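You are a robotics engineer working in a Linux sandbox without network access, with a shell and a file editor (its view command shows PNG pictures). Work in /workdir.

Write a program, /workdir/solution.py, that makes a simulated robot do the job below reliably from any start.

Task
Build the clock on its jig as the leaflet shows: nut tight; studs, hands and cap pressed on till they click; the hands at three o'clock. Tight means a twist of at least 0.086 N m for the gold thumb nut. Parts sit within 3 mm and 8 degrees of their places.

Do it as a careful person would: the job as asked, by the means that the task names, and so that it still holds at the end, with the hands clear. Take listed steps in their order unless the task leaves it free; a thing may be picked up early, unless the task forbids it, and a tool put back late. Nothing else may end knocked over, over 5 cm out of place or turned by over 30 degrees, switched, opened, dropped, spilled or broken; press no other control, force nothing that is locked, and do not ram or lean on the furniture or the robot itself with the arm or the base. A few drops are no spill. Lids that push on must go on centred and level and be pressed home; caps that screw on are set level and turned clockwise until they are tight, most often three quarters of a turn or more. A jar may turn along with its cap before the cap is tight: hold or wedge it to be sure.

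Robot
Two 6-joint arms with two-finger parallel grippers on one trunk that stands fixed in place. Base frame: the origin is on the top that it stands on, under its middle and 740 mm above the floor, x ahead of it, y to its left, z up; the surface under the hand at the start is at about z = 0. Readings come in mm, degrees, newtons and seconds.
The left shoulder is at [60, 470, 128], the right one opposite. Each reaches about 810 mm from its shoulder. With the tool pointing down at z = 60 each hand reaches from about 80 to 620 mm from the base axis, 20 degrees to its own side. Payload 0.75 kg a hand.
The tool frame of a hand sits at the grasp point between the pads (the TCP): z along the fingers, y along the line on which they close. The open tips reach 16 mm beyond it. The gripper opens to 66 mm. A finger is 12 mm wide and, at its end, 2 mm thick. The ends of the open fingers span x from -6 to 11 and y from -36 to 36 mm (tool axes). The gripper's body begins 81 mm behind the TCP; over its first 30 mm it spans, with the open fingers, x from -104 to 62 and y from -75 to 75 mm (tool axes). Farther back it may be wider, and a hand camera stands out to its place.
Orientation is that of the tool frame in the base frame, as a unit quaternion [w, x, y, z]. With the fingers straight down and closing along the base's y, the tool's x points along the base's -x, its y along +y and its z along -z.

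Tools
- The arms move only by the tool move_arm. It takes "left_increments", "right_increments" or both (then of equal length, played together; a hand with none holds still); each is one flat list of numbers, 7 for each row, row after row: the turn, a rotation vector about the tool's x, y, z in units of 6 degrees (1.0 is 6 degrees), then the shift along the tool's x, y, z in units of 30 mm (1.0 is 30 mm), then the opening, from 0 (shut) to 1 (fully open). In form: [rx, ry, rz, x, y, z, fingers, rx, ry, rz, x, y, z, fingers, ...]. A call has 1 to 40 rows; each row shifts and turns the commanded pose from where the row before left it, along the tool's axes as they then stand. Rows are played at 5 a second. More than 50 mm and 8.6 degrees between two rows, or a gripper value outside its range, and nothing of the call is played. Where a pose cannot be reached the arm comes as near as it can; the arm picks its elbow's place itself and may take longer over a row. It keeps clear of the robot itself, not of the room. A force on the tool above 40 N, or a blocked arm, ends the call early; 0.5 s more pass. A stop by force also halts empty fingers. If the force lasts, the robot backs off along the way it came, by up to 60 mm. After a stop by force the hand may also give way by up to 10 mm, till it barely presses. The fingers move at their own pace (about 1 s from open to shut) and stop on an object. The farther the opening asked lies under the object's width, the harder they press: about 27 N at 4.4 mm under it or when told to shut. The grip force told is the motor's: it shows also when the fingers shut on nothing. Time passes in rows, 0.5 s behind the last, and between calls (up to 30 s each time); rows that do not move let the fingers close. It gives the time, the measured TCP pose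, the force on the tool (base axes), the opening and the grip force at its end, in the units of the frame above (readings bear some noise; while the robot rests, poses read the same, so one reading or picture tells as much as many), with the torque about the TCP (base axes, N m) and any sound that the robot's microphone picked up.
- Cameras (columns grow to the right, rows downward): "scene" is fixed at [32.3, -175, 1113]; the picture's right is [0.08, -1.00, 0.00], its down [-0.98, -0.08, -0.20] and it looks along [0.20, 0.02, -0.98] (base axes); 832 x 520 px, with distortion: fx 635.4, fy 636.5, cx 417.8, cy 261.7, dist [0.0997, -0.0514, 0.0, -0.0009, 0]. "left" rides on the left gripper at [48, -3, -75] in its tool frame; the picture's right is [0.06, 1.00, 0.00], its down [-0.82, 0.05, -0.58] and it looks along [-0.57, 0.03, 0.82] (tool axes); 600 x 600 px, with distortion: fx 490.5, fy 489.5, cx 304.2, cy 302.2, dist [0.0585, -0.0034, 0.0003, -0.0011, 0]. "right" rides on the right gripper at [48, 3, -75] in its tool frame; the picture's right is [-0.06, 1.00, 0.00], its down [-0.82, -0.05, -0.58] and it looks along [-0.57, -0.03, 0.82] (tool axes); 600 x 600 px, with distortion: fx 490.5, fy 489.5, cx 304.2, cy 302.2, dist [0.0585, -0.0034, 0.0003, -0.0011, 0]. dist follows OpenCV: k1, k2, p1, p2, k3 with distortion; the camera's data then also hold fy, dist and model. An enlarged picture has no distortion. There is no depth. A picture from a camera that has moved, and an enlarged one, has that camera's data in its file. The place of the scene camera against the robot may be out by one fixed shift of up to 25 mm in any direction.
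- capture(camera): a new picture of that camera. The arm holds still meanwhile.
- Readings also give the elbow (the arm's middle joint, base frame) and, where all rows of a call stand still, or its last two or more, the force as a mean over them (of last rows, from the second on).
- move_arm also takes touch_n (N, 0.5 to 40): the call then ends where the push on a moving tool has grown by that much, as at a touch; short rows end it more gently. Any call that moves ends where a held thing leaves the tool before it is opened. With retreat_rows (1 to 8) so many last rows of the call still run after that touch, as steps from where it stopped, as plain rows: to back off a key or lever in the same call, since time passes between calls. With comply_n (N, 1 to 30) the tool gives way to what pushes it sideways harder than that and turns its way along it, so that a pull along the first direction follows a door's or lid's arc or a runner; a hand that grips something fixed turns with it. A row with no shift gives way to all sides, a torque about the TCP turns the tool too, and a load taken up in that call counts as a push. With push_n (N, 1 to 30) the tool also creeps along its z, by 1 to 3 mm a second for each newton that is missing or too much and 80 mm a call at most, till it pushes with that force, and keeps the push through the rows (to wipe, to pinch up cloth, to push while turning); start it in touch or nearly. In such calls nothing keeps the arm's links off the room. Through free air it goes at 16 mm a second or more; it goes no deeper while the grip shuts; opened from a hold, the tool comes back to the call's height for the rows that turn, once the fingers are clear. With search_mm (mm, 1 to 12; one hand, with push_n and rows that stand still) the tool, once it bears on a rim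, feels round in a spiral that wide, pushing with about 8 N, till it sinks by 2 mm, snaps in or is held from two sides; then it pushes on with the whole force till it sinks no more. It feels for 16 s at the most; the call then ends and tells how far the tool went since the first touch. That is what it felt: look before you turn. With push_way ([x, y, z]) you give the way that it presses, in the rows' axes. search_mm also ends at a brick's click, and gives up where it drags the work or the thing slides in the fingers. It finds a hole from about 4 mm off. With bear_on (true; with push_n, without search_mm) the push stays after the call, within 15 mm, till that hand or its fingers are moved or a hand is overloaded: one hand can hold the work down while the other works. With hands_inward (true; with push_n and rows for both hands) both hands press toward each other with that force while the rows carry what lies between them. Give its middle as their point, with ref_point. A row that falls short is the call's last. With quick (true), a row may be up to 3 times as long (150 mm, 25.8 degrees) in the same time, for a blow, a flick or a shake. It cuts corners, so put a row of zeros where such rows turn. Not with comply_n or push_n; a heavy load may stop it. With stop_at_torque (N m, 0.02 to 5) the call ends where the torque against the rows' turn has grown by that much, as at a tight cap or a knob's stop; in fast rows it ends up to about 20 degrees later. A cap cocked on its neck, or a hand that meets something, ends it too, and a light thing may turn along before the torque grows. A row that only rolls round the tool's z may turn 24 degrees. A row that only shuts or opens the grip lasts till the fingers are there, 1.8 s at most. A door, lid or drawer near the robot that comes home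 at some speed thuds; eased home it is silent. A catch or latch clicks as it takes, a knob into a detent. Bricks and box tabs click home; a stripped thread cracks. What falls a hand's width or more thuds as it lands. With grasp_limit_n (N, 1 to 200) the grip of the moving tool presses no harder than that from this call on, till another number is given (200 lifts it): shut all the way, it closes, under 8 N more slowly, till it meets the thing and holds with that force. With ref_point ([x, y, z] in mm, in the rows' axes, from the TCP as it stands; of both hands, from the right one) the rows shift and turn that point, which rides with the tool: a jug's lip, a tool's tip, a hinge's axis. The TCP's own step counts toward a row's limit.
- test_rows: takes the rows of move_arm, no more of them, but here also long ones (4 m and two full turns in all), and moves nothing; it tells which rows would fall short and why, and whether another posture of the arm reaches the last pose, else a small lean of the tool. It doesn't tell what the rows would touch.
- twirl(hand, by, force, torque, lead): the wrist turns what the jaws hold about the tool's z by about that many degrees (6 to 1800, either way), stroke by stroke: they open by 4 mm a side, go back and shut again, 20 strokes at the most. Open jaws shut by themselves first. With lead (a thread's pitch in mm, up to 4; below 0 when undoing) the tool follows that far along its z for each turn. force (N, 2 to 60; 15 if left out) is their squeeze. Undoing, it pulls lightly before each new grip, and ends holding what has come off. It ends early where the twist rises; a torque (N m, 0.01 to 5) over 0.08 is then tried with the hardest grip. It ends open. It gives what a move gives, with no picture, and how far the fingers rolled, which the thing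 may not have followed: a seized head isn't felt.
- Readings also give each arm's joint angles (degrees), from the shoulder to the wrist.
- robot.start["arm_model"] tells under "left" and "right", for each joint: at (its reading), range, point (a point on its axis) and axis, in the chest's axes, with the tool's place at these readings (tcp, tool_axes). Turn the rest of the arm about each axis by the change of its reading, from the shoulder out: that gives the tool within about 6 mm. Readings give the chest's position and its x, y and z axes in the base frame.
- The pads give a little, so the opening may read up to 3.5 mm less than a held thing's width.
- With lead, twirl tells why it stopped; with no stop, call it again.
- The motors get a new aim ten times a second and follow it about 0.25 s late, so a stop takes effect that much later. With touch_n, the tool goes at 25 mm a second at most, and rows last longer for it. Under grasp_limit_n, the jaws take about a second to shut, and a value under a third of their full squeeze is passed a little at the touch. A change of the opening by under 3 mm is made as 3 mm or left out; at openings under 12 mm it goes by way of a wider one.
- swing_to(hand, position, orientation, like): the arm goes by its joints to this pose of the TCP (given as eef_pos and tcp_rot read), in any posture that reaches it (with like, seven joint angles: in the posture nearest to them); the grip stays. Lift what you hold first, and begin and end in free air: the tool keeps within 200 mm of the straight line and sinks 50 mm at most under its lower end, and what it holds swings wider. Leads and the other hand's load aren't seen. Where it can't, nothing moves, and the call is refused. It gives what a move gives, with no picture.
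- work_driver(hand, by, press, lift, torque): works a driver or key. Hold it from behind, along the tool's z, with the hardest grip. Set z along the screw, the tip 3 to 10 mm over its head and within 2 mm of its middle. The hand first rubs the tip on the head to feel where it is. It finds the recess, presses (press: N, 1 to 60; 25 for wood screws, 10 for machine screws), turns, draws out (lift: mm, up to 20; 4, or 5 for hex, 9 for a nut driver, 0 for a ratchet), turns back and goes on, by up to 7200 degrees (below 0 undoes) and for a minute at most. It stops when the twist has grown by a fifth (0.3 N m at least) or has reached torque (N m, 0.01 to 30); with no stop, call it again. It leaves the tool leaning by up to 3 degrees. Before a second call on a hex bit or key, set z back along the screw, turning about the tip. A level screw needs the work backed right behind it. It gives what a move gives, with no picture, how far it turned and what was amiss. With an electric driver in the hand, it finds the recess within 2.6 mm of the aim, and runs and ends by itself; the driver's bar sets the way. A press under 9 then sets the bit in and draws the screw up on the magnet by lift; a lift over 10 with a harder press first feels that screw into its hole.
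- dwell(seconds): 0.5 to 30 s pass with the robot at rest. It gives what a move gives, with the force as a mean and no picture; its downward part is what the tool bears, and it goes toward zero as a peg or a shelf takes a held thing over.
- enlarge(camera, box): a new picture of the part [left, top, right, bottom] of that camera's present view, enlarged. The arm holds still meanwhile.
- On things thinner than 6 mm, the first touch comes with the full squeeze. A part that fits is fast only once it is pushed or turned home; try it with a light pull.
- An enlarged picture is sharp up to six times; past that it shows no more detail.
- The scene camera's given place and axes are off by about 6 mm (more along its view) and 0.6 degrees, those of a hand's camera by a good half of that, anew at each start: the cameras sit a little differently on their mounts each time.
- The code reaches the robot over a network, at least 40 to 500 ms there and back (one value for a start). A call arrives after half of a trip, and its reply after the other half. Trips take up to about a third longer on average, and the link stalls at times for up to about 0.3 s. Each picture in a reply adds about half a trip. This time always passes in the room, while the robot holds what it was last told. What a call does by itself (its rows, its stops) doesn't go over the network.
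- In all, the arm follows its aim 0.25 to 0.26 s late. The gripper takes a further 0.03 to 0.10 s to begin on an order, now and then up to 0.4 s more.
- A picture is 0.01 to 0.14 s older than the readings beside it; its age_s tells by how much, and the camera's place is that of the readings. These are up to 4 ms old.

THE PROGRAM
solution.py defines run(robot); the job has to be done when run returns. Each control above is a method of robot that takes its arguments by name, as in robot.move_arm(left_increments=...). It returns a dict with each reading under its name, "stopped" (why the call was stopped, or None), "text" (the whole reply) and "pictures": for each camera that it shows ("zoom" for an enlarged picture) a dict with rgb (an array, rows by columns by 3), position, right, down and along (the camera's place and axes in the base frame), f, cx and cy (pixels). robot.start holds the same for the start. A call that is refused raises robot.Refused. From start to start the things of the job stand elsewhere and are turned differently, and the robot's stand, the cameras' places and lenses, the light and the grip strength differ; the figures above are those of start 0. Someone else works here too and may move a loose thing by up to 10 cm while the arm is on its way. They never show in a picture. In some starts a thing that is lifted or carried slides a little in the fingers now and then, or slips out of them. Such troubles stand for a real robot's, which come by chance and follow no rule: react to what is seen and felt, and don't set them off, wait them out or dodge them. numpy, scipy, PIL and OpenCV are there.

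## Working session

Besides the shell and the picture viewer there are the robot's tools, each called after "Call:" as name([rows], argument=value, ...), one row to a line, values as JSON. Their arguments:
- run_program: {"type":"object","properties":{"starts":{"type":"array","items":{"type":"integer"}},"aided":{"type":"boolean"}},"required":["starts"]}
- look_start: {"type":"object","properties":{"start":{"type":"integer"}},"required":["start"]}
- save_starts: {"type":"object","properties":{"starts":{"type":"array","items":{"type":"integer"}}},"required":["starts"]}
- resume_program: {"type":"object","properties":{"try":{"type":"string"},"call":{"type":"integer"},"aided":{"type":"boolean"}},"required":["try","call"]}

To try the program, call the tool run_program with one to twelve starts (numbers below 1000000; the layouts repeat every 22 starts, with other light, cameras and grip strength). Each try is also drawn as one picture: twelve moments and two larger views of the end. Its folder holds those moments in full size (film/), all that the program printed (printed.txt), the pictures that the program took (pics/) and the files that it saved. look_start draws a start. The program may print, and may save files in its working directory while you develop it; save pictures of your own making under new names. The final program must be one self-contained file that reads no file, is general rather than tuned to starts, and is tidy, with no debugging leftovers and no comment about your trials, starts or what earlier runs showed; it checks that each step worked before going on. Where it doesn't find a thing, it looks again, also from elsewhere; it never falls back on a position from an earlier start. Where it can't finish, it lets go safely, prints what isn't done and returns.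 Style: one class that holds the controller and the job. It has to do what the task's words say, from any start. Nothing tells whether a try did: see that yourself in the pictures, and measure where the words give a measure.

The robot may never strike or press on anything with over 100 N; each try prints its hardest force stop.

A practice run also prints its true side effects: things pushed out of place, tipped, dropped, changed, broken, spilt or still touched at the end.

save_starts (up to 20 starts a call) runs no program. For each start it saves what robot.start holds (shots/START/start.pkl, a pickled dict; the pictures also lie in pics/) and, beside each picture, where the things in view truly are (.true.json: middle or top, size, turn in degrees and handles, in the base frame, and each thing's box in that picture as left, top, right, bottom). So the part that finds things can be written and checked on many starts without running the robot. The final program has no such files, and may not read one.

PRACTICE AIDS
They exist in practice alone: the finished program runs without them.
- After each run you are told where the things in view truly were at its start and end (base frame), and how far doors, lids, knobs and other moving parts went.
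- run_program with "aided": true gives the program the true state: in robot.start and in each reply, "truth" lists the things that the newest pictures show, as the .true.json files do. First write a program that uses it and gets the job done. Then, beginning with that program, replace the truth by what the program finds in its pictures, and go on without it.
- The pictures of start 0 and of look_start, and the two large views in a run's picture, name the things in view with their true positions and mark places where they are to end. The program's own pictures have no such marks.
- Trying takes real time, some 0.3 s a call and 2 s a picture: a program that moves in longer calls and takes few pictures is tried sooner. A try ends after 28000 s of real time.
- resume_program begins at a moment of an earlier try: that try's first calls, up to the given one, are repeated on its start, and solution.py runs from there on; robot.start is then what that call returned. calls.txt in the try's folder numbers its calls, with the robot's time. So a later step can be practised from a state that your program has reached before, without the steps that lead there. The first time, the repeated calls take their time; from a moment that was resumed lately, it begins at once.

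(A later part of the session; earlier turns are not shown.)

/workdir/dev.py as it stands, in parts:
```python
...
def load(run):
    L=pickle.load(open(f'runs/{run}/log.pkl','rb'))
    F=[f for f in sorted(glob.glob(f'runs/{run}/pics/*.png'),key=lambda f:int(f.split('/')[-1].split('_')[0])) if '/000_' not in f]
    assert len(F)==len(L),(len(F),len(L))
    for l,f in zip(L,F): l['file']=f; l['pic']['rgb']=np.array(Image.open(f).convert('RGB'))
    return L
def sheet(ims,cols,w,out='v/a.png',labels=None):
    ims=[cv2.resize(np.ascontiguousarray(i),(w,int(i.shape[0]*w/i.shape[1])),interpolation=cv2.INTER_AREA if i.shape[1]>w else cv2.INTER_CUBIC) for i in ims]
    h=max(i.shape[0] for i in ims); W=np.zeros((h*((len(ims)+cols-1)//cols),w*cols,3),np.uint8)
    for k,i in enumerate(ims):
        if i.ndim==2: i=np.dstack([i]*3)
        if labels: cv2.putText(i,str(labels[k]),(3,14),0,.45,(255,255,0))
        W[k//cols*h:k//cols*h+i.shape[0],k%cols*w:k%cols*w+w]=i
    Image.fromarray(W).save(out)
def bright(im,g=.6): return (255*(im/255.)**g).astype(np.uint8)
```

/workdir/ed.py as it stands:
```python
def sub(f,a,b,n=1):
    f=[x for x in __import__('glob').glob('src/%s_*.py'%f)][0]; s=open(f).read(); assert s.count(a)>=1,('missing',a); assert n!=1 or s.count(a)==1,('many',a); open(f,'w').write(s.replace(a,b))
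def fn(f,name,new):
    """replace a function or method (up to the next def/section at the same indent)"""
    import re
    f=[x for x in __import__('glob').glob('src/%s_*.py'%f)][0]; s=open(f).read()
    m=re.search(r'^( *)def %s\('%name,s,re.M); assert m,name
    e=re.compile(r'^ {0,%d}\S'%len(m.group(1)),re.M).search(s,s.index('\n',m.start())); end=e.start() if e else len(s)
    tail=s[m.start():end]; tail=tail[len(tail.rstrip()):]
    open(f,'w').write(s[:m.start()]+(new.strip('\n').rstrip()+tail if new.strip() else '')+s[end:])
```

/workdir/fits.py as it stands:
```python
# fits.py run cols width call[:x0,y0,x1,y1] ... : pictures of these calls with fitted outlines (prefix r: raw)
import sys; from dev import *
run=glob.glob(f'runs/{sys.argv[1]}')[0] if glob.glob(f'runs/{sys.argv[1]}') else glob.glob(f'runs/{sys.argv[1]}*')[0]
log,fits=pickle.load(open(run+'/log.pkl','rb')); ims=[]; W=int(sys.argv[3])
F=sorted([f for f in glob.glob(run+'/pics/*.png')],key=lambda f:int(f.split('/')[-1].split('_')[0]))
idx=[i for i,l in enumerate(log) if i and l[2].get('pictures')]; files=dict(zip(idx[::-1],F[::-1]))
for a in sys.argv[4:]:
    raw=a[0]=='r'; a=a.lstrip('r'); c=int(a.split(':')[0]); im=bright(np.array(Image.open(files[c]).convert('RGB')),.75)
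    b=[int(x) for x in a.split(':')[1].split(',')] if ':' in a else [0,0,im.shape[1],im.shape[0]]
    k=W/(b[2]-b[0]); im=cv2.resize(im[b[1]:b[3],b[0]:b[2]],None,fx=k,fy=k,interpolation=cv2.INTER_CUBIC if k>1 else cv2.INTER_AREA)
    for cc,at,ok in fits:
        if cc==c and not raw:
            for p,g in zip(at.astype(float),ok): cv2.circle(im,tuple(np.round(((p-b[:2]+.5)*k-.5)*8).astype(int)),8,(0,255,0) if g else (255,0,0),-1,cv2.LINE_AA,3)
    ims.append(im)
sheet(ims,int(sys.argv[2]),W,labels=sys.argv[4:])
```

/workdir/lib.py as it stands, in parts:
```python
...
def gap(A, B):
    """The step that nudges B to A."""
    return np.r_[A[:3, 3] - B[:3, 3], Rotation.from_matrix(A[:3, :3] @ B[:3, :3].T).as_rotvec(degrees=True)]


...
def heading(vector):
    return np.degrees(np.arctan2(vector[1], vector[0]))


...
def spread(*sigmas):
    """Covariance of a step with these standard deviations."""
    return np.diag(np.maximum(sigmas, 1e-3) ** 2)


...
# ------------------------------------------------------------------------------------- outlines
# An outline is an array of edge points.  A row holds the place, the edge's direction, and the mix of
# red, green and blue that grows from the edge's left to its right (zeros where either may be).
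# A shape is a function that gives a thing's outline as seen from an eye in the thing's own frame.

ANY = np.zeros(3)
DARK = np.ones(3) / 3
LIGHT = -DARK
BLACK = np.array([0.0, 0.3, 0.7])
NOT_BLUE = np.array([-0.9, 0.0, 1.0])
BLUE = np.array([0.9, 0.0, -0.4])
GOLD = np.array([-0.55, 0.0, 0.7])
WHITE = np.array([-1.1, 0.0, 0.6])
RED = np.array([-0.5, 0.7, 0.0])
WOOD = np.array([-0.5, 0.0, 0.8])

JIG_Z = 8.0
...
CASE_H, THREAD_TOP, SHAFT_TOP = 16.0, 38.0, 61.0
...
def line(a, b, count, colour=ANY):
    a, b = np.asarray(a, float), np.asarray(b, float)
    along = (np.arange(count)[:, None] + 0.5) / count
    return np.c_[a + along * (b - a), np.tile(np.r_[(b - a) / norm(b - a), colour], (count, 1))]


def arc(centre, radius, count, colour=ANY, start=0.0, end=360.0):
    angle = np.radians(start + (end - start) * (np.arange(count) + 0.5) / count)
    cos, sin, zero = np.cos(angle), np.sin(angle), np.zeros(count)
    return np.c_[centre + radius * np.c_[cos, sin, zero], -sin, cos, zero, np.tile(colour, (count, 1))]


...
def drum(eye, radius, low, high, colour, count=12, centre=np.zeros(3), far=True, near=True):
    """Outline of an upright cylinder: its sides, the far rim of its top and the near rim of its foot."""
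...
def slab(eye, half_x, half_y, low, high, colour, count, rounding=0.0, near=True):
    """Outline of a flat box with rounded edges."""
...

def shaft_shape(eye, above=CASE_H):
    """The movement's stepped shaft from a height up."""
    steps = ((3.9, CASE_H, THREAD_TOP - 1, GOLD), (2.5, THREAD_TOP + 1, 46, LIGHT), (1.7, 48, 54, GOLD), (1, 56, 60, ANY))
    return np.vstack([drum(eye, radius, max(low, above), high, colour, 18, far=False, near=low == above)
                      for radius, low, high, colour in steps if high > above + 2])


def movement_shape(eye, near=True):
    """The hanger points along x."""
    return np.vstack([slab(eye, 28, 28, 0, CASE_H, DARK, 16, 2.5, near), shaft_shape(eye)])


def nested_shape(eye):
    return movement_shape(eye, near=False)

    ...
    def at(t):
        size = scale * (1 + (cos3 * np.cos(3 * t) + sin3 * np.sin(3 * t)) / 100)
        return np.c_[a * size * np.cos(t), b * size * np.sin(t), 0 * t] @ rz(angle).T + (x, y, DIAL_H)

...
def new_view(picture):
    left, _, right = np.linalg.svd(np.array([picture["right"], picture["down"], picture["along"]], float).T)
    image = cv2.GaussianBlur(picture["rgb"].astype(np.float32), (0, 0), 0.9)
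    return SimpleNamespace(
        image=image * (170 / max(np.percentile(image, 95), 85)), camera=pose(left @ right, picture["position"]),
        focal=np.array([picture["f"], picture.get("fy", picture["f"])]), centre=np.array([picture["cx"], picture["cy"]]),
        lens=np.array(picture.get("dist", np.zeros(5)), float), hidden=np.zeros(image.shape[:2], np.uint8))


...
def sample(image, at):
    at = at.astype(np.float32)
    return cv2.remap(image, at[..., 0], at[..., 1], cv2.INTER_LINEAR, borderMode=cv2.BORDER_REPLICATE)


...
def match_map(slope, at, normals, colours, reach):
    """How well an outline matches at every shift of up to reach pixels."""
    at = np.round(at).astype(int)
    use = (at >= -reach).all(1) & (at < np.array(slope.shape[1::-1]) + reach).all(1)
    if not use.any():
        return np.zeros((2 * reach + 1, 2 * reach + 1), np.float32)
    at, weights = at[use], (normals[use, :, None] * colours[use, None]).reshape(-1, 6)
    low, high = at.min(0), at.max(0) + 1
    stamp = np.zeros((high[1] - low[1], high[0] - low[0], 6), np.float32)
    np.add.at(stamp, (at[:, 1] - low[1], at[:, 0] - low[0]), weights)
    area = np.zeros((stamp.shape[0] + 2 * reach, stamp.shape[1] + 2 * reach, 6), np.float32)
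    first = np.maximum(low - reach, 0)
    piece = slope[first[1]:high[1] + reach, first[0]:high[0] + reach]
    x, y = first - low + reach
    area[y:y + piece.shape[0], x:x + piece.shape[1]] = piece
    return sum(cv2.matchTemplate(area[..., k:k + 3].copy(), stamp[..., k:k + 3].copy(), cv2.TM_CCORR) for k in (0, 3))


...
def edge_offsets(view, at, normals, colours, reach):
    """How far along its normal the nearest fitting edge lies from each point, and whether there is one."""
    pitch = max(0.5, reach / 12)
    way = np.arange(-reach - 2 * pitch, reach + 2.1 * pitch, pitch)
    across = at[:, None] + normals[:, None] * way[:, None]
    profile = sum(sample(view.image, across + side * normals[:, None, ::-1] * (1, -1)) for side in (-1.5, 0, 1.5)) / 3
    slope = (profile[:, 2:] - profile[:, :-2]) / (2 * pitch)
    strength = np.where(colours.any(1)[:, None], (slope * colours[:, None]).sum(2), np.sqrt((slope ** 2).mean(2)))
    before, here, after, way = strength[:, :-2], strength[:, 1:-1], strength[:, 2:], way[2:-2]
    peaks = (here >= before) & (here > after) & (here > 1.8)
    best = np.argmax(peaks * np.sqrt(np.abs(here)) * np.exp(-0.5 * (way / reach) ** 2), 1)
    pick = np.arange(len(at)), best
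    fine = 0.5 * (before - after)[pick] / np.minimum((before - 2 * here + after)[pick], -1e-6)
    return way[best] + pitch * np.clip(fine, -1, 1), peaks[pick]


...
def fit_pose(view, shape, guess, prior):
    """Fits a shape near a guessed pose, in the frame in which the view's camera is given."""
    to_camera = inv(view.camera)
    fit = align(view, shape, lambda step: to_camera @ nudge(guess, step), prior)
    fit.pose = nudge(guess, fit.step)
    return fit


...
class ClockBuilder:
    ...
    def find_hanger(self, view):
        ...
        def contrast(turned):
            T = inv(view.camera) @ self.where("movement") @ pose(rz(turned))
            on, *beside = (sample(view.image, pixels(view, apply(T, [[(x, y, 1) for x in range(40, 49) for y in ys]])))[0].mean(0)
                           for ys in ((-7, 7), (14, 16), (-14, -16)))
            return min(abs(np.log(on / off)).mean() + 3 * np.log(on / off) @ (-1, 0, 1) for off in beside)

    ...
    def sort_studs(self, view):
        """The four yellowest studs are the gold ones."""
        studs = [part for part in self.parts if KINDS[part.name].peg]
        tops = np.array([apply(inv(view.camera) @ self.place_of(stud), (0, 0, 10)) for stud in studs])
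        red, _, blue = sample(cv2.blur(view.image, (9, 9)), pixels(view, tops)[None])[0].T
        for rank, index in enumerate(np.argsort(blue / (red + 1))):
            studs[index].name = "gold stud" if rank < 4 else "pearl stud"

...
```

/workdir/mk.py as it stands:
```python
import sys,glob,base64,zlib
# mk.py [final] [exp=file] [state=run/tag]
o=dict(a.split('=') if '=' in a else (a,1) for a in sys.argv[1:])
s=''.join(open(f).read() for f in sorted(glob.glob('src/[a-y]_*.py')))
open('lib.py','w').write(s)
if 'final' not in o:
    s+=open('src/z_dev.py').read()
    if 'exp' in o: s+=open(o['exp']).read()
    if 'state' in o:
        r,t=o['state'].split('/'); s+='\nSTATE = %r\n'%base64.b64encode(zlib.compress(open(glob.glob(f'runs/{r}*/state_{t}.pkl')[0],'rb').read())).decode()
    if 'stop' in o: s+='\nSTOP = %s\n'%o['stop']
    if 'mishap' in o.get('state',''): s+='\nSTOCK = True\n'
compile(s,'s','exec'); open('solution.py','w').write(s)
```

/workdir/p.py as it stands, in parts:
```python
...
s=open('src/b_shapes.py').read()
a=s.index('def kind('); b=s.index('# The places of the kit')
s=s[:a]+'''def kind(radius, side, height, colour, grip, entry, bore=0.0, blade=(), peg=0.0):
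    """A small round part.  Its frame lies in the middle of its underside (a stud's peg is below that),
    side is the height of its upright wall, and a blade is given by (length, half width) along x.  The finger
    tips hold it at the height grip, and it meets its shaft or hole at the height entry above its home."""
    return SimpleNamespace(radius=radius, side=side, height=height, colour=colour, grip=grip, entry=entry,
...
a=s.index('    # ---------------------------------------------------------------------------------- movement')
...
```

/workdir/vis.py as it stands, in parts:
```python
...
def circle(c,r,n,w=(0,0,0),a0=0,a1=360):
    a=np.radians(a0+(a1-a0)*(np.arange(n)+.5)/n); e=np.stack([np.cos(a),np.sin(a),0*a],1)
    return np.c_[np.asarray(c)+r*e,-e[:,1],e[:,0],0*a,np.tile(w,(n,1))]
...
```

View /workdir/v/a.png

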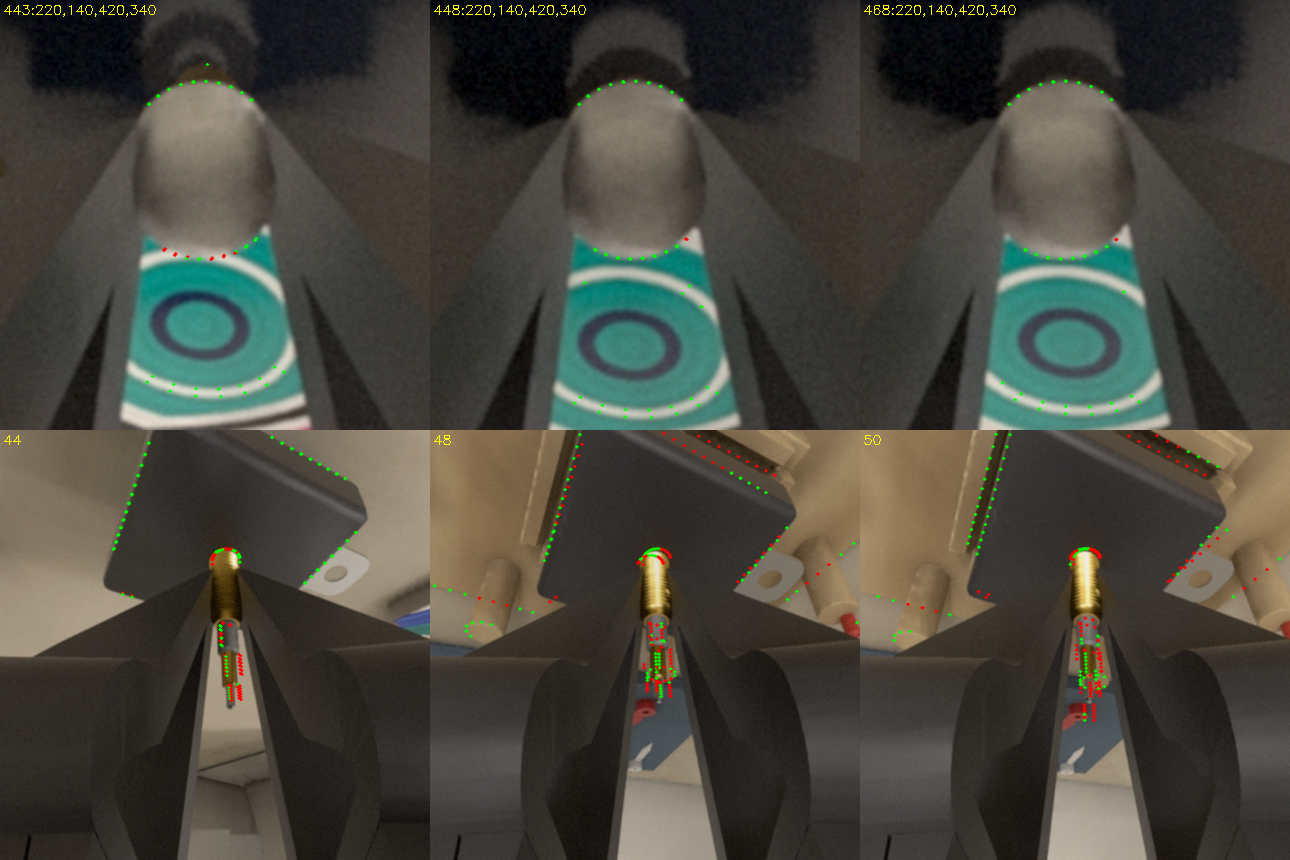

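```bash
cd /workdir && sed -i 's/c=int(a.split(.:.)\[0\]);/c=int(a.split(":")[0]); c=min(files,key=lambda k:abs(k-c));/' fits.py && python3 fits.py 030_start41 3 600 50 52 r63 112 r107 44
```

```text
(no output)
```

View /workdir/v/a.png

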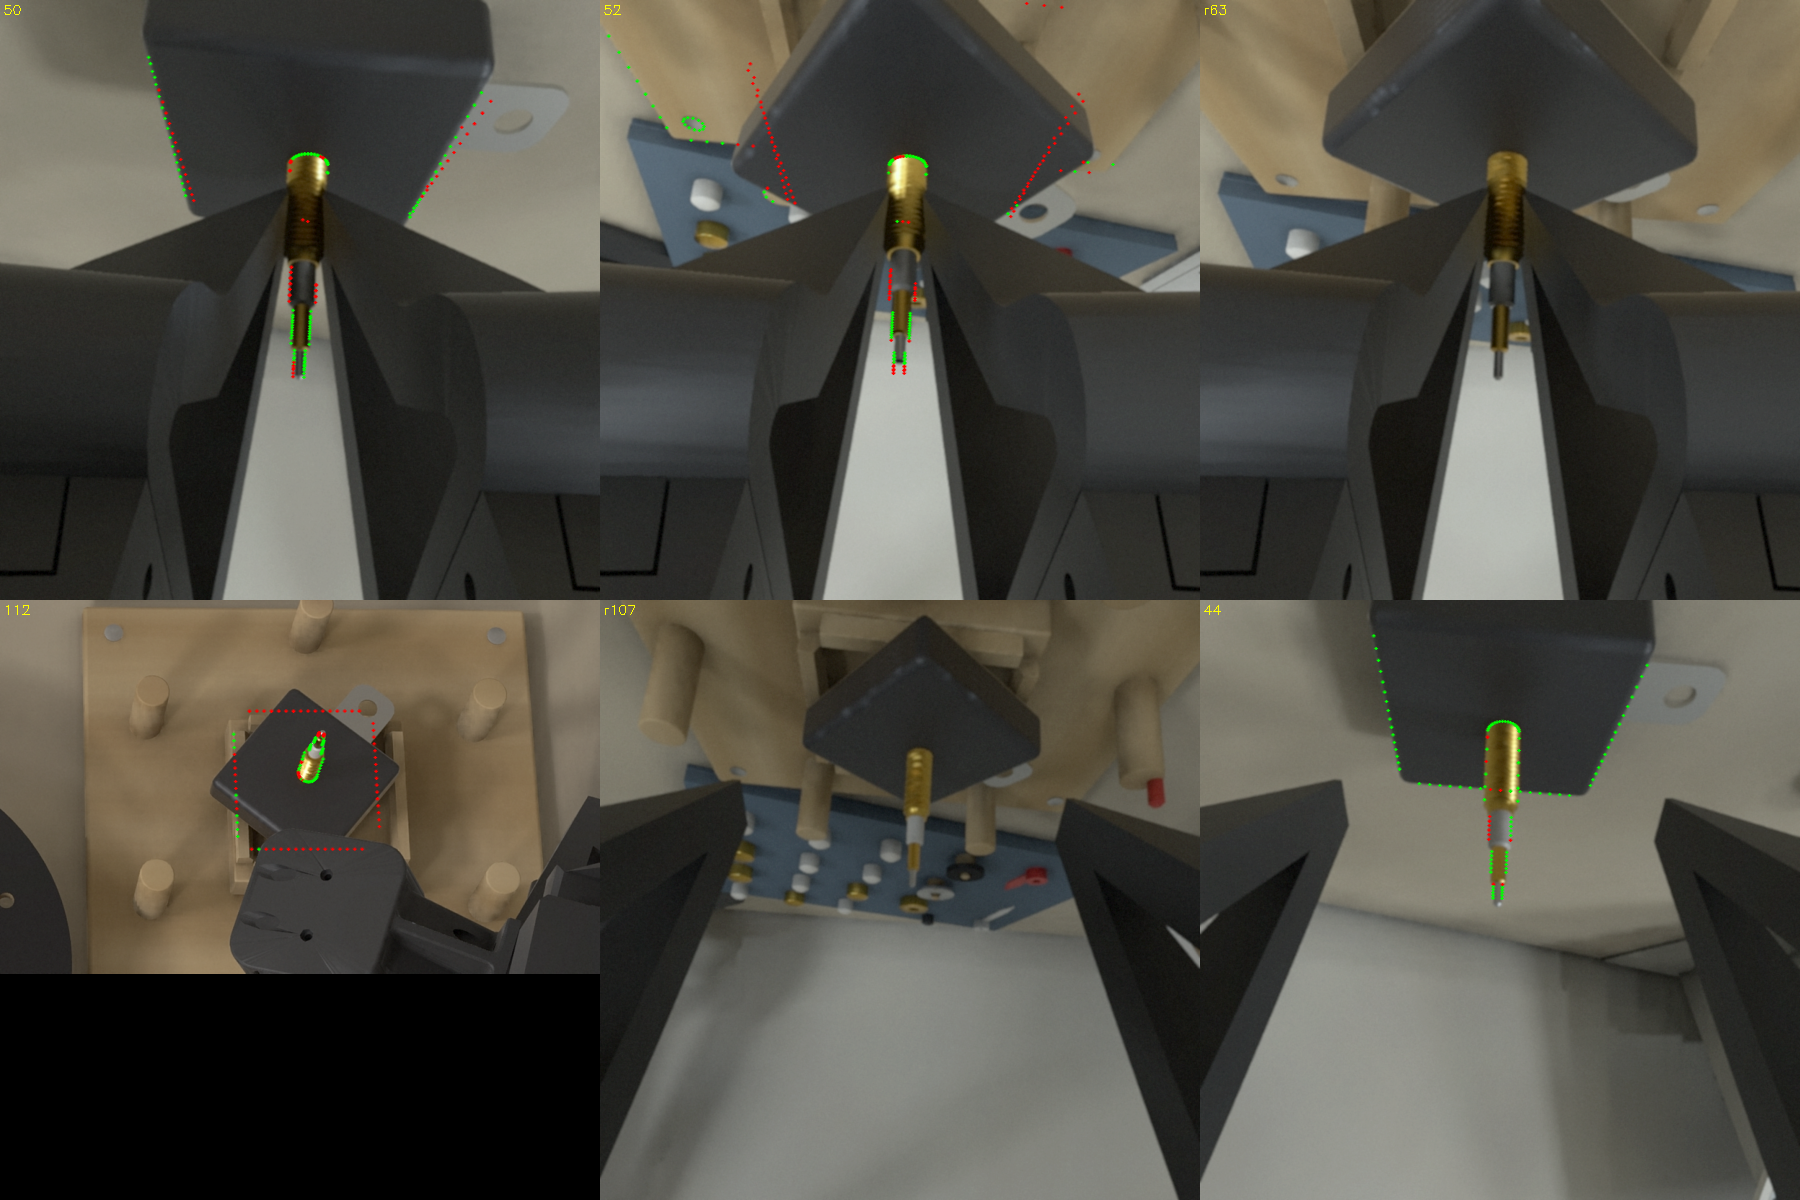

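```bash
cd /workdir && python3 fits.py 030_start15 4 450 65:266,110,566,410 98:266,110,566,410 62 95 && cp v/a.png v/b.png && python3 fits.py 030_start16 4 450 76:266,110,566,410 107:266,110,566,410 73 64 && cp v/a.png v/c.png && python3 fits.py 030_start18 4 450 65:266,110,566,410 97:266,110,566,410 62 54 && python3 -c "
from PIL import Image; import numpy as np
Image.fromarray(np.vstack([np.array(Image.open('v/%s.png'%k)) for k in 'bca'])).save('v/a.png')"
```

```text
(no output)
```

View /workdir/v/a.png

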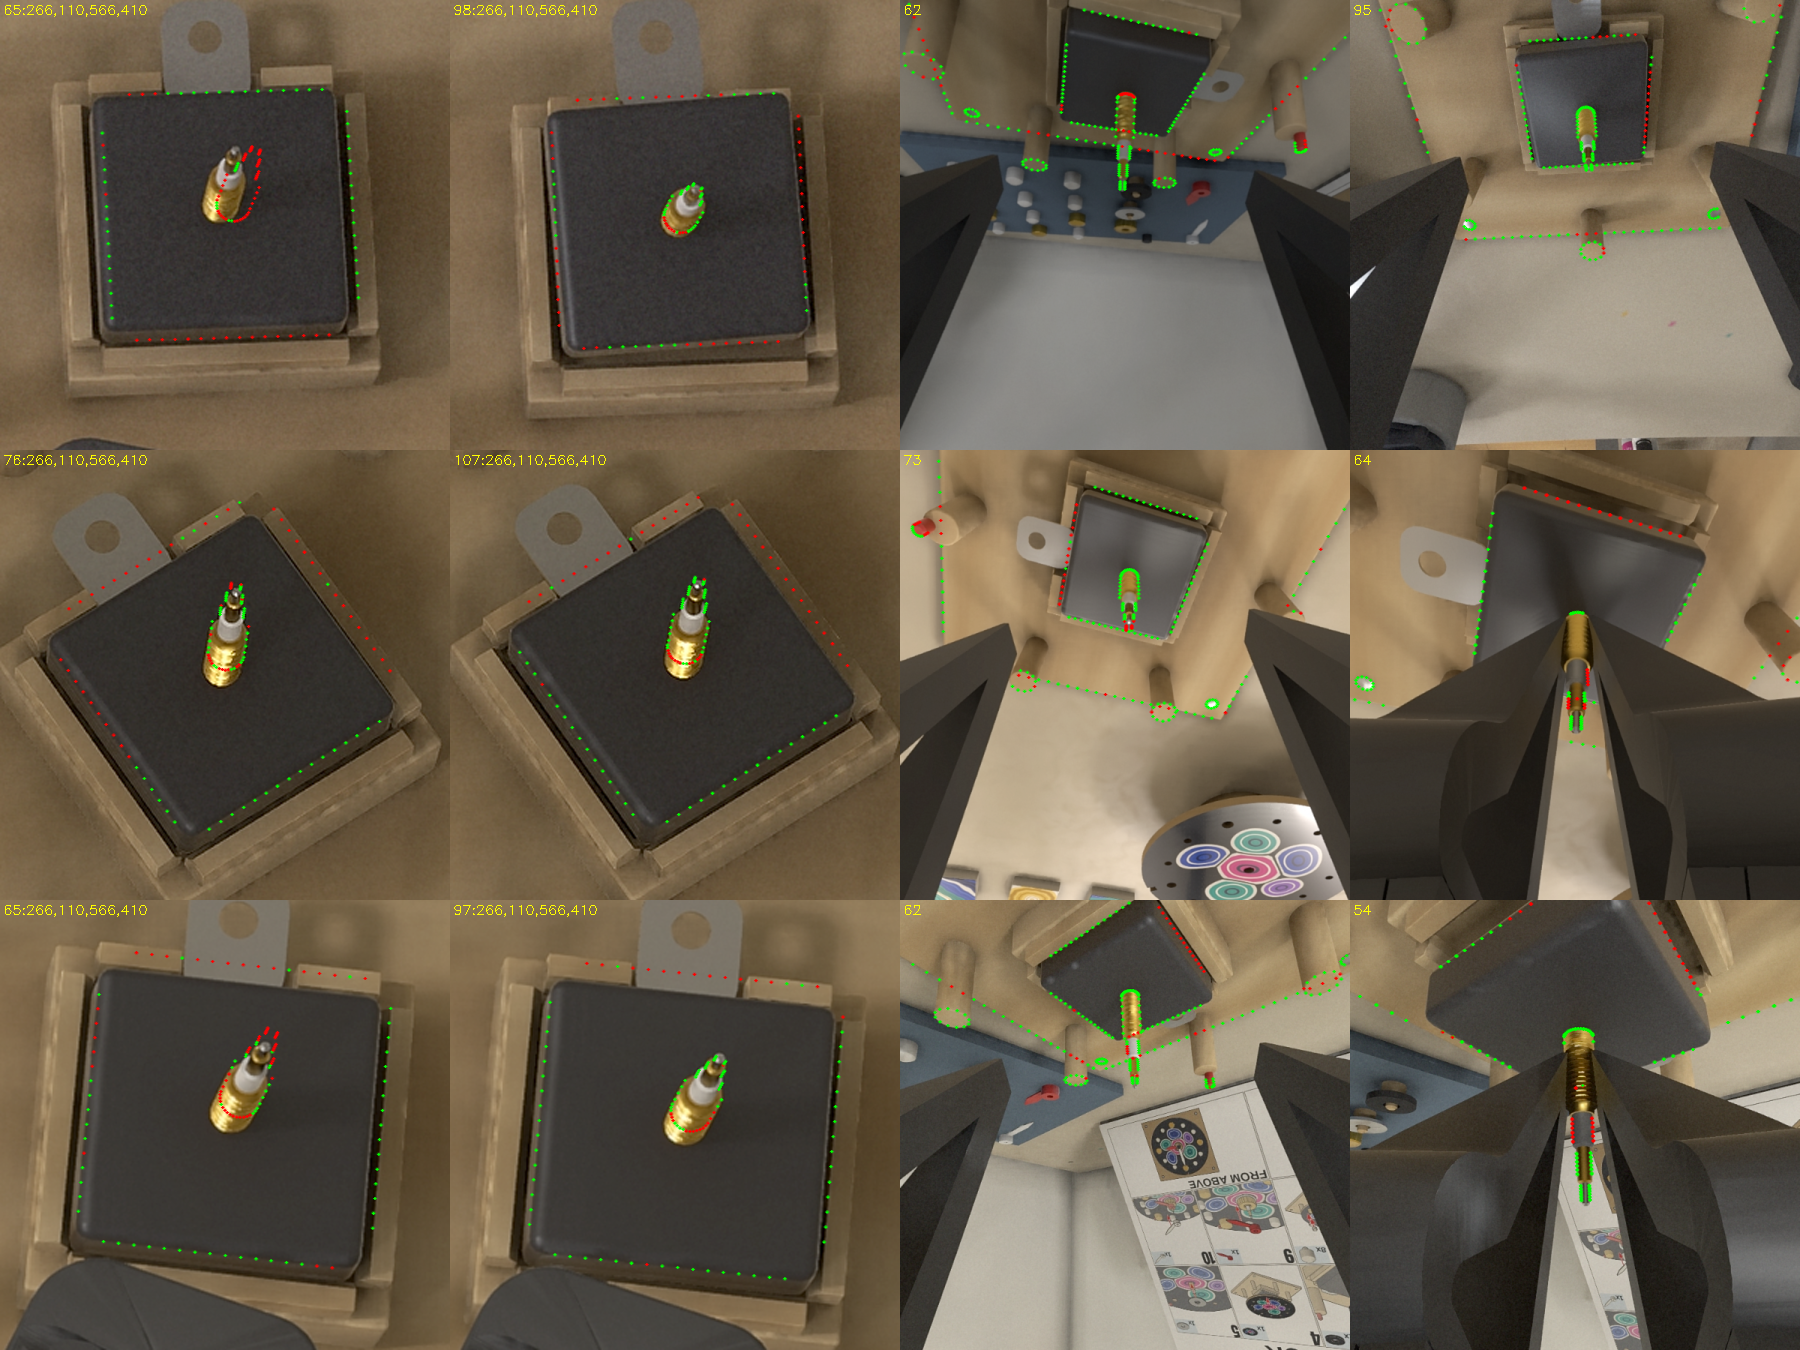

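```bash
cd /workdir && cat dev.py | head -60; cat > ld.py <<'E'
from dev import *
_c={}
def RUN(name):
    if name not in _c:
        run=glob.glob(f'runs/{name}')[0]
        log,fits=pickle.load(open(run+'/log.pkl','rb'))
        F=sorted(glob.glob(run+'/pics/*.png'),key=lambda f:int(f.split('/')[-1].split('_')[0]))
        idx=[i for i,l in enumerate(log) if i and l[2].get('pictures')]
        _c[name]=(log,dict(zip(idx[::-1],F[::-1])))
    return _c[name]
def PIC(name,c):
    log,files=RUN(name); p=dict(list(log[c][2]['pictures'].values())[0]); p['rgb']=np.array(Image.open(files[c]).convert('RGB')); return p
def TRUTH(name,c,thing):
    tr=RUN(name)[0][c][2].get('truth') or []
    tr=tr['things'] if isinstance(tr,dict) else tr
    return [t for t in tr if thing in t['name']]
E
cat > t9.py <<'E'
from ld import *
ims=[]
for r,c in (('030_start15',62),('030_start16',64),('030_start18',54),('030_start41',52),('030_start41',50)):
    v=new_view(PIC(r,c)); im=v.image
    w=60*np.log((im[...,0]+15)/(im[...,2]+15))
    ims.append(np.clip(im,0,255).astype(np.uint8)); ims.append(np.repeat(np.clip(80+4*w,0,255).astype(np.uint8)[...,None],3,2))
sheet(ims[::2]+ims[1::2],5,380)
print(TRUTH('030_start41',52,'movement'))
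E
python3 t9.py
```

```text
import pickle,glob,json,numpy as np,cv2
from PIL import Image
np.set_printoptions(suppress=True,linewidth=200,precision=2)
def load(run):
    L=pickle.load(open(f'runs/{run}/log.pkl','rb'))
    F=[f for f in sorted(glob.glob(f'runs/{run}/pics/*.png'),key=lambda f:int(f.split('/')[-1].split('_')[0])) if '/000_' not in f]
    assert len(F)==len(L),(len(F),len(L))
    for l,f in zip(L,F): l['file']=f; l['pic']['rgb']=np.array(Image.open(f).convert('RGB'))
    return L
def sheet(ims,cols,w,out='v/a.png',labels=None):
    ims=[cv2.resize(np.ascontiguousarray(i),(w,int(i.shape[0]*w/i.shape[1])),interpolation=cv2.INTER_AREA if i.shape[1]>w else cv2.INTER_CUBIC) for i in ims]
    h=max(i.shape[0] for i in ims); W=np.zeros((h*((len(ims)+cols-1)//cols),w*cols,3),np.uint8)
    for k,i in enumerate(ims):
        if i.ndim==2: i=np.dstack([i]*3)
        if labels: cv2.putText(i,str(labels[k]),(3,14),0,.45,(255,255,0))
        W[k//cols*h:k//cols*h+i.shape[0],k%cols*w:k%cols*w+w]=i
    Image.fromarray(W).save(out)
def bright(im,g=.6): return (255*(im/255.)**g).astype(np.uint8)Traceback (most recent call last):
  File "/workdir/t9.py", line 4, in <module>
    v=new_view(PIC(r,c)); im=v.image
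      ^^^^^^^^
NameError: name 'new_view' is not defined
```

View /workdir/v/a.png

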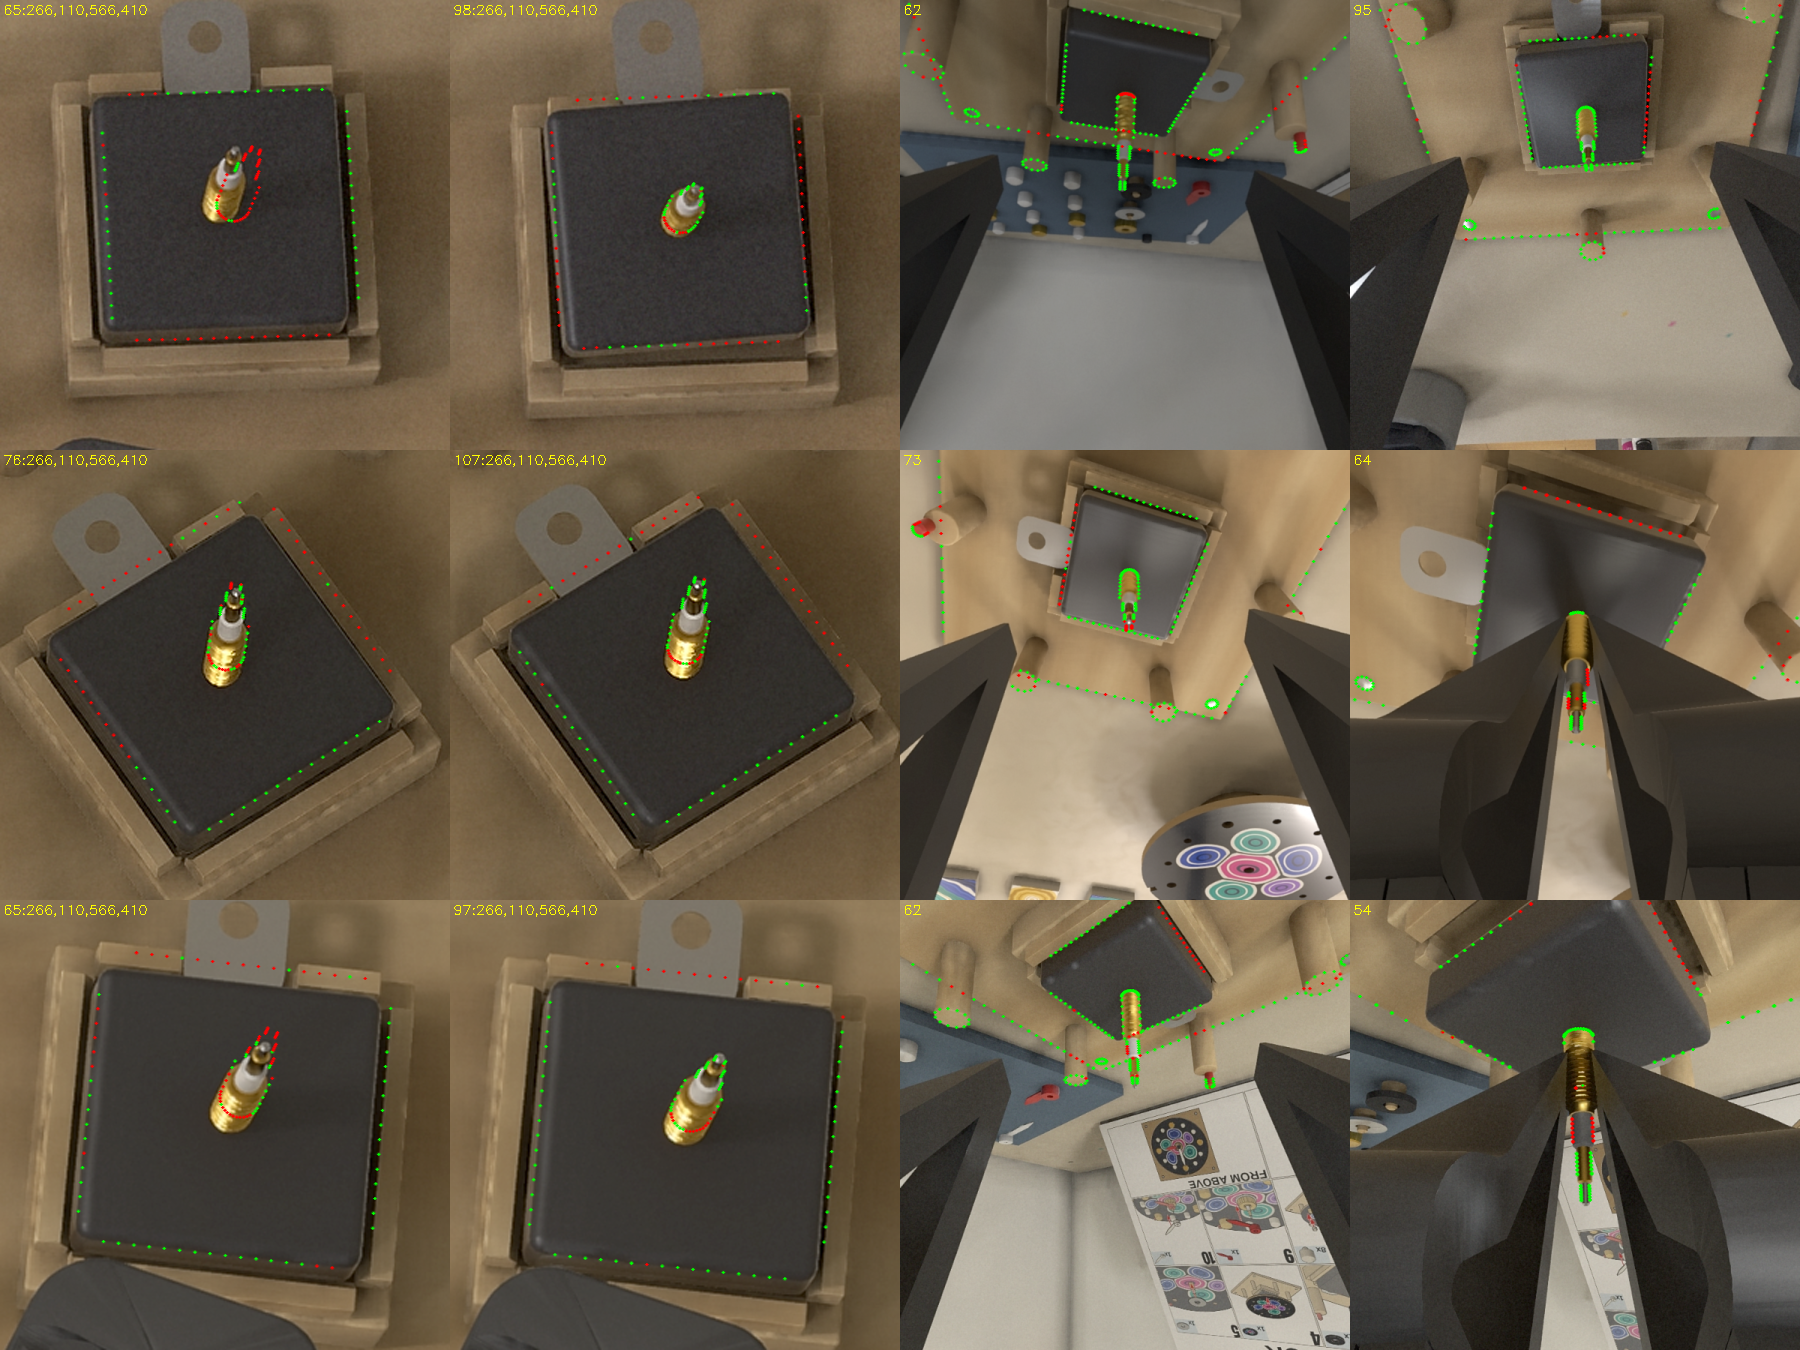

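```bash
cd /workdir && sed -i 's/^from dev import \*/from lib import *\nfrom dev import */' ld.py && rm -f v/a.png && python3 t9.py
```

```text
[{'name': 'clock movement', 'centre': [310.0, -186.0, 93.0], 'size': [56.0, 82.0, 61.0], 'yaw': -127.0, 'tilt': 14, 'foot_top_z': [52.0, 134.0]}]
```

View /workdir/v/a.png

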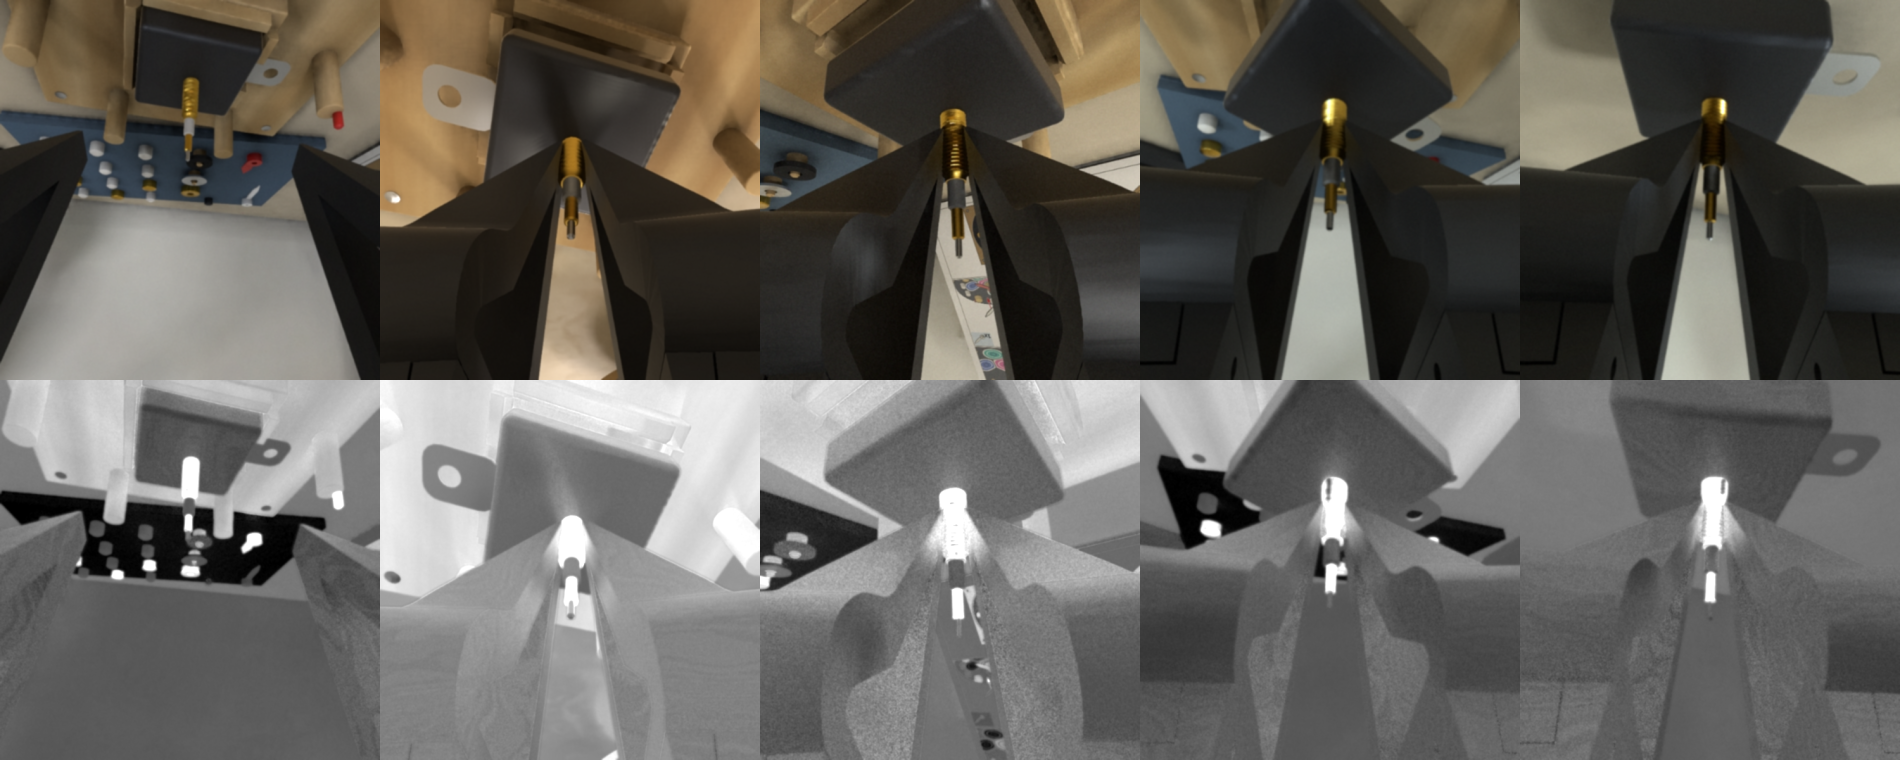

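```bash
cd /workdir && cp -r src src_v2 && cat > e.py <<'E'
from ed import *
sub('b','''# An outline is an array of edge points.  A row holds the place, the edge's direction, and the mix of
# red, green and blue that grows from the edge's left to its right (zeros where either may be).''',
'''# An outline is an array of edge points.  A row holds the place, the edge's direction, and the mix of
# red, green, blue and warmth that grows from the edge's left to its right (zeros where either may be).''')
sub('b','''ANY = np.zeros(3)
DARK = np.ones(3) / 3
LIGHT = -DARK
BLACK = np.array([0.0, 0.3, 0.7])
NOT_BLUE = np.array([-0.9, 0.0, 1.0])
BLUE = np.array([0.9, 0.0, -0.4])
GOLD = np.array([-0.55, 0.0, 0.7])
WHITE = np.array([-1.1, 0.0, 0.6])
RED = np.array([-0.5, 0.7, 0.0])
WOOD = np.array([-0.5, 0.0, 0.8])
''','''ANY = np.zeros(4)
DARK = np.array([1, 1, 1, 0]) / 3
LIGHT = -DARK
BLACK = np.array([0.0, 0.3, 0.7, 0.0])
NOT_BLUE = np.array([-0.9, 0.0, 1.0, 0.0])
BLUE = np.array([0.9, 0.0, -0.4, 0.0])
GOLD = np.array([-0.55, 0.0, 0.7, 0.0])
WHITE = np.array([-1.1, 0.0, 0.6, 0.0])
RED = np.array([-0.5, 0.7, 0.0, 0.0])
WOOD = np.array([-0.5, 0.0, 0.8, 0.0])
GREY = np.array([0.0, 0.0, 0.0, 1.0])
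BRASS = -GREY
SLATE = GREY + 0.25 * DARK
''')
fn('b','shaft_shape','''def shaft_shape(eye):
    """The movement's stepped shaft."""
    steps = ((3.9, CASE_H, 38, BRASS), (2.5, 38, 47, GREY), (1.75, 47, 55, BRASS), (1, 55, SHAFT_TOP, GREY))
    return np.vstack([arc((0, 0, low), radius, 8, colour, heading(eye) - 75, heading(eye) + 75) for radius, low, _, colour in steps]
                     + [drum(eye, radius, low, high, colour, 18, far=False, near=False) for radius, low, high, colour in steps[::2]])
''')
fn('b','movement_shape','''def movement_shape(eye, near=True):
    """The hanger points along x."""
    hanger = np.vstack([line((33, -10, 1), (47, -10, 1), 4, GREY), line((54, -3, 1), (54, 3, 1), 3, GREY),
                        line((47, 10, 1), (33, 10, 1), 4, GREY), arc((44.5, 0, 1), 4, 10, BRASS)])
    over_case = hanger[:, :3] + (eye - hanger[:, :3]) * CASE_H / eye[2]
    return np.vstack([slab(eye, 28, 28, 0, CASE_H, SLATE, 16, 2.5, near), shaft_shape(eye), hanger[abs(over_case[:, :2]).max(1) > 29]])
''')
sub('c','''    image = cv2.GaussianBlur(picture["rgb"].astype(np.float32), (0, 0), 0.9)
    return SimpleNamespace(
        image=image * (170 / max(np.percentile(image, 95), 85)), camera''','''    image = cv2.GaussianBlur(picture["rgb"].astype(np.float32), (0, 0), 0.9)
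    image *= 170 / max(np.percentile(image, 95), 85)
    warmth = 60 * np.log((image[..., 0] + 15) / (image[..., 2] + 15))       # hardly changed by shadows
    return SimpleNamespace(
        image=np.dstack([image, warmth]), camera''')
sub('c','reshape(-1, 6)','reshape(-1, 8)')
sub('c','high[0] - low[0], 6)','high[0] - low[0], 8)')
sub('c','2 * reach, 6)','2 * reach, 8)')
sub('c','area[..., k:k + 3].copy(), stamp[..., k:k + 3].copy(), cv2.TM_CCORR) for k in (0, 3))','area[..., k:k + 4].copy(), stamp[..., k:k + 4].copy(), cv2.TM_CCORR) for k in (0, 4))')
sub('c','np.sqrt((slope ** 2).mean(2)))','np.sqrt((slope[..., :3] ** 2).mean(2)))')
sub('e','on, *beside = (sample(view.image, ','on, *beside = (sample(view.image[..., :3], ')
sub('e','red, _, blue = sample','red, _, blue, _ = sample')
E
python3 e.py && python3 mk.py && cat > t9.py <<'E'
from ld import *
import sys
def draw(v,fit,box=None,W=450):
    im=bright(np.clip(v.image[...,:3],0,255).astype(np.uint8),.8)
    if box is None:
        c=(fit.at.min(0)+fit.at.max(0))/2; h=max(np.ptp(fit.at,axis=0))/2+25; box=[int(max(c[0]-h,0)),int(max(c[1]-h,0))]; box+=[int(box[0]+2*h),int(box[1]+2*h)]
    b=box; k=W/(b[2]-b[0]); im=np.pad(im,((0,800),(0,800),(0,0)))
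    im=cv2.resize(im[b[1]:b[3],b[0]:b[2]],None,fx=k,fy=k,interpolation=cv2.INTER_CUBIC)
    for p,g in zip(fit.at,fit.on_edge): cv2.circle(im,tuple(np.round(((p-b[:2]+.5)*k-.5)*8).astype(int)),8,(0,255,0) if g else (255,0,0),-1,cv2.LINE_AA,3)
    return im
if __name__=='__main__':
  ims=[]
  for r,c,sh in (('030_start15',65,nested_shape),('030_start16',76,nested_shape),('030_start16',73,nested_shape),('030_start15',62,nested_shape),('030_start41',44,movement_shape),('030_start41',46,movement_shape),('030_start16',64,movement_shape),('030_start18',54,movement_shape)):
    v=new_view(PIC(r,c)); L=RUN(r)[0][c][2]
    T=L['seen']['movement'] if 'load' not in L else inv(L['load'][2])@L['load'][1]
    v.camera=np.eye(4); f=fit_pose(v,sh,T,spread(2,2,8,2,2,2)); f=fit_pose(v,sh,f.pose,spread(1,1,8,2,2,2)); print(r,c,'%.2f'%f.match,gap(f.pose,T))
    ims.append(draw(v,f))
  sheet(ims,4,450)
E
python3 t9.py
```

```text
030_start15 65 0.66 [ -2.34   1.39 -11.28   0.01   2.21  -1.51]
030_start16 76 0.77 [-2.35  5.22 -9.76 -3.28 -1.15  0.69]
030_start16 73 0.79 [ 0.14 -0.56  4.17 -2.74  0.59 -0.29]
030_start15 62 0.72 [ 0.68  0.64 -3.55 -0.5  -0.37  0.69]
030_start41 44 0.56 [ 0.36  0.72 -2.29  1.32 -0.25  0.1 ]
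030_start41 46 0.52 [ 0.47  0.6  -2.48  1.21 -0.45  0.04]
030_start16 64 0.52 [-0.24  0.27  0.01 -0.16 -0.6  -0.12]
030_start18 54 0.50 [ 0.23  0.28 -1.17  1.34  0.98 -0.34]
```

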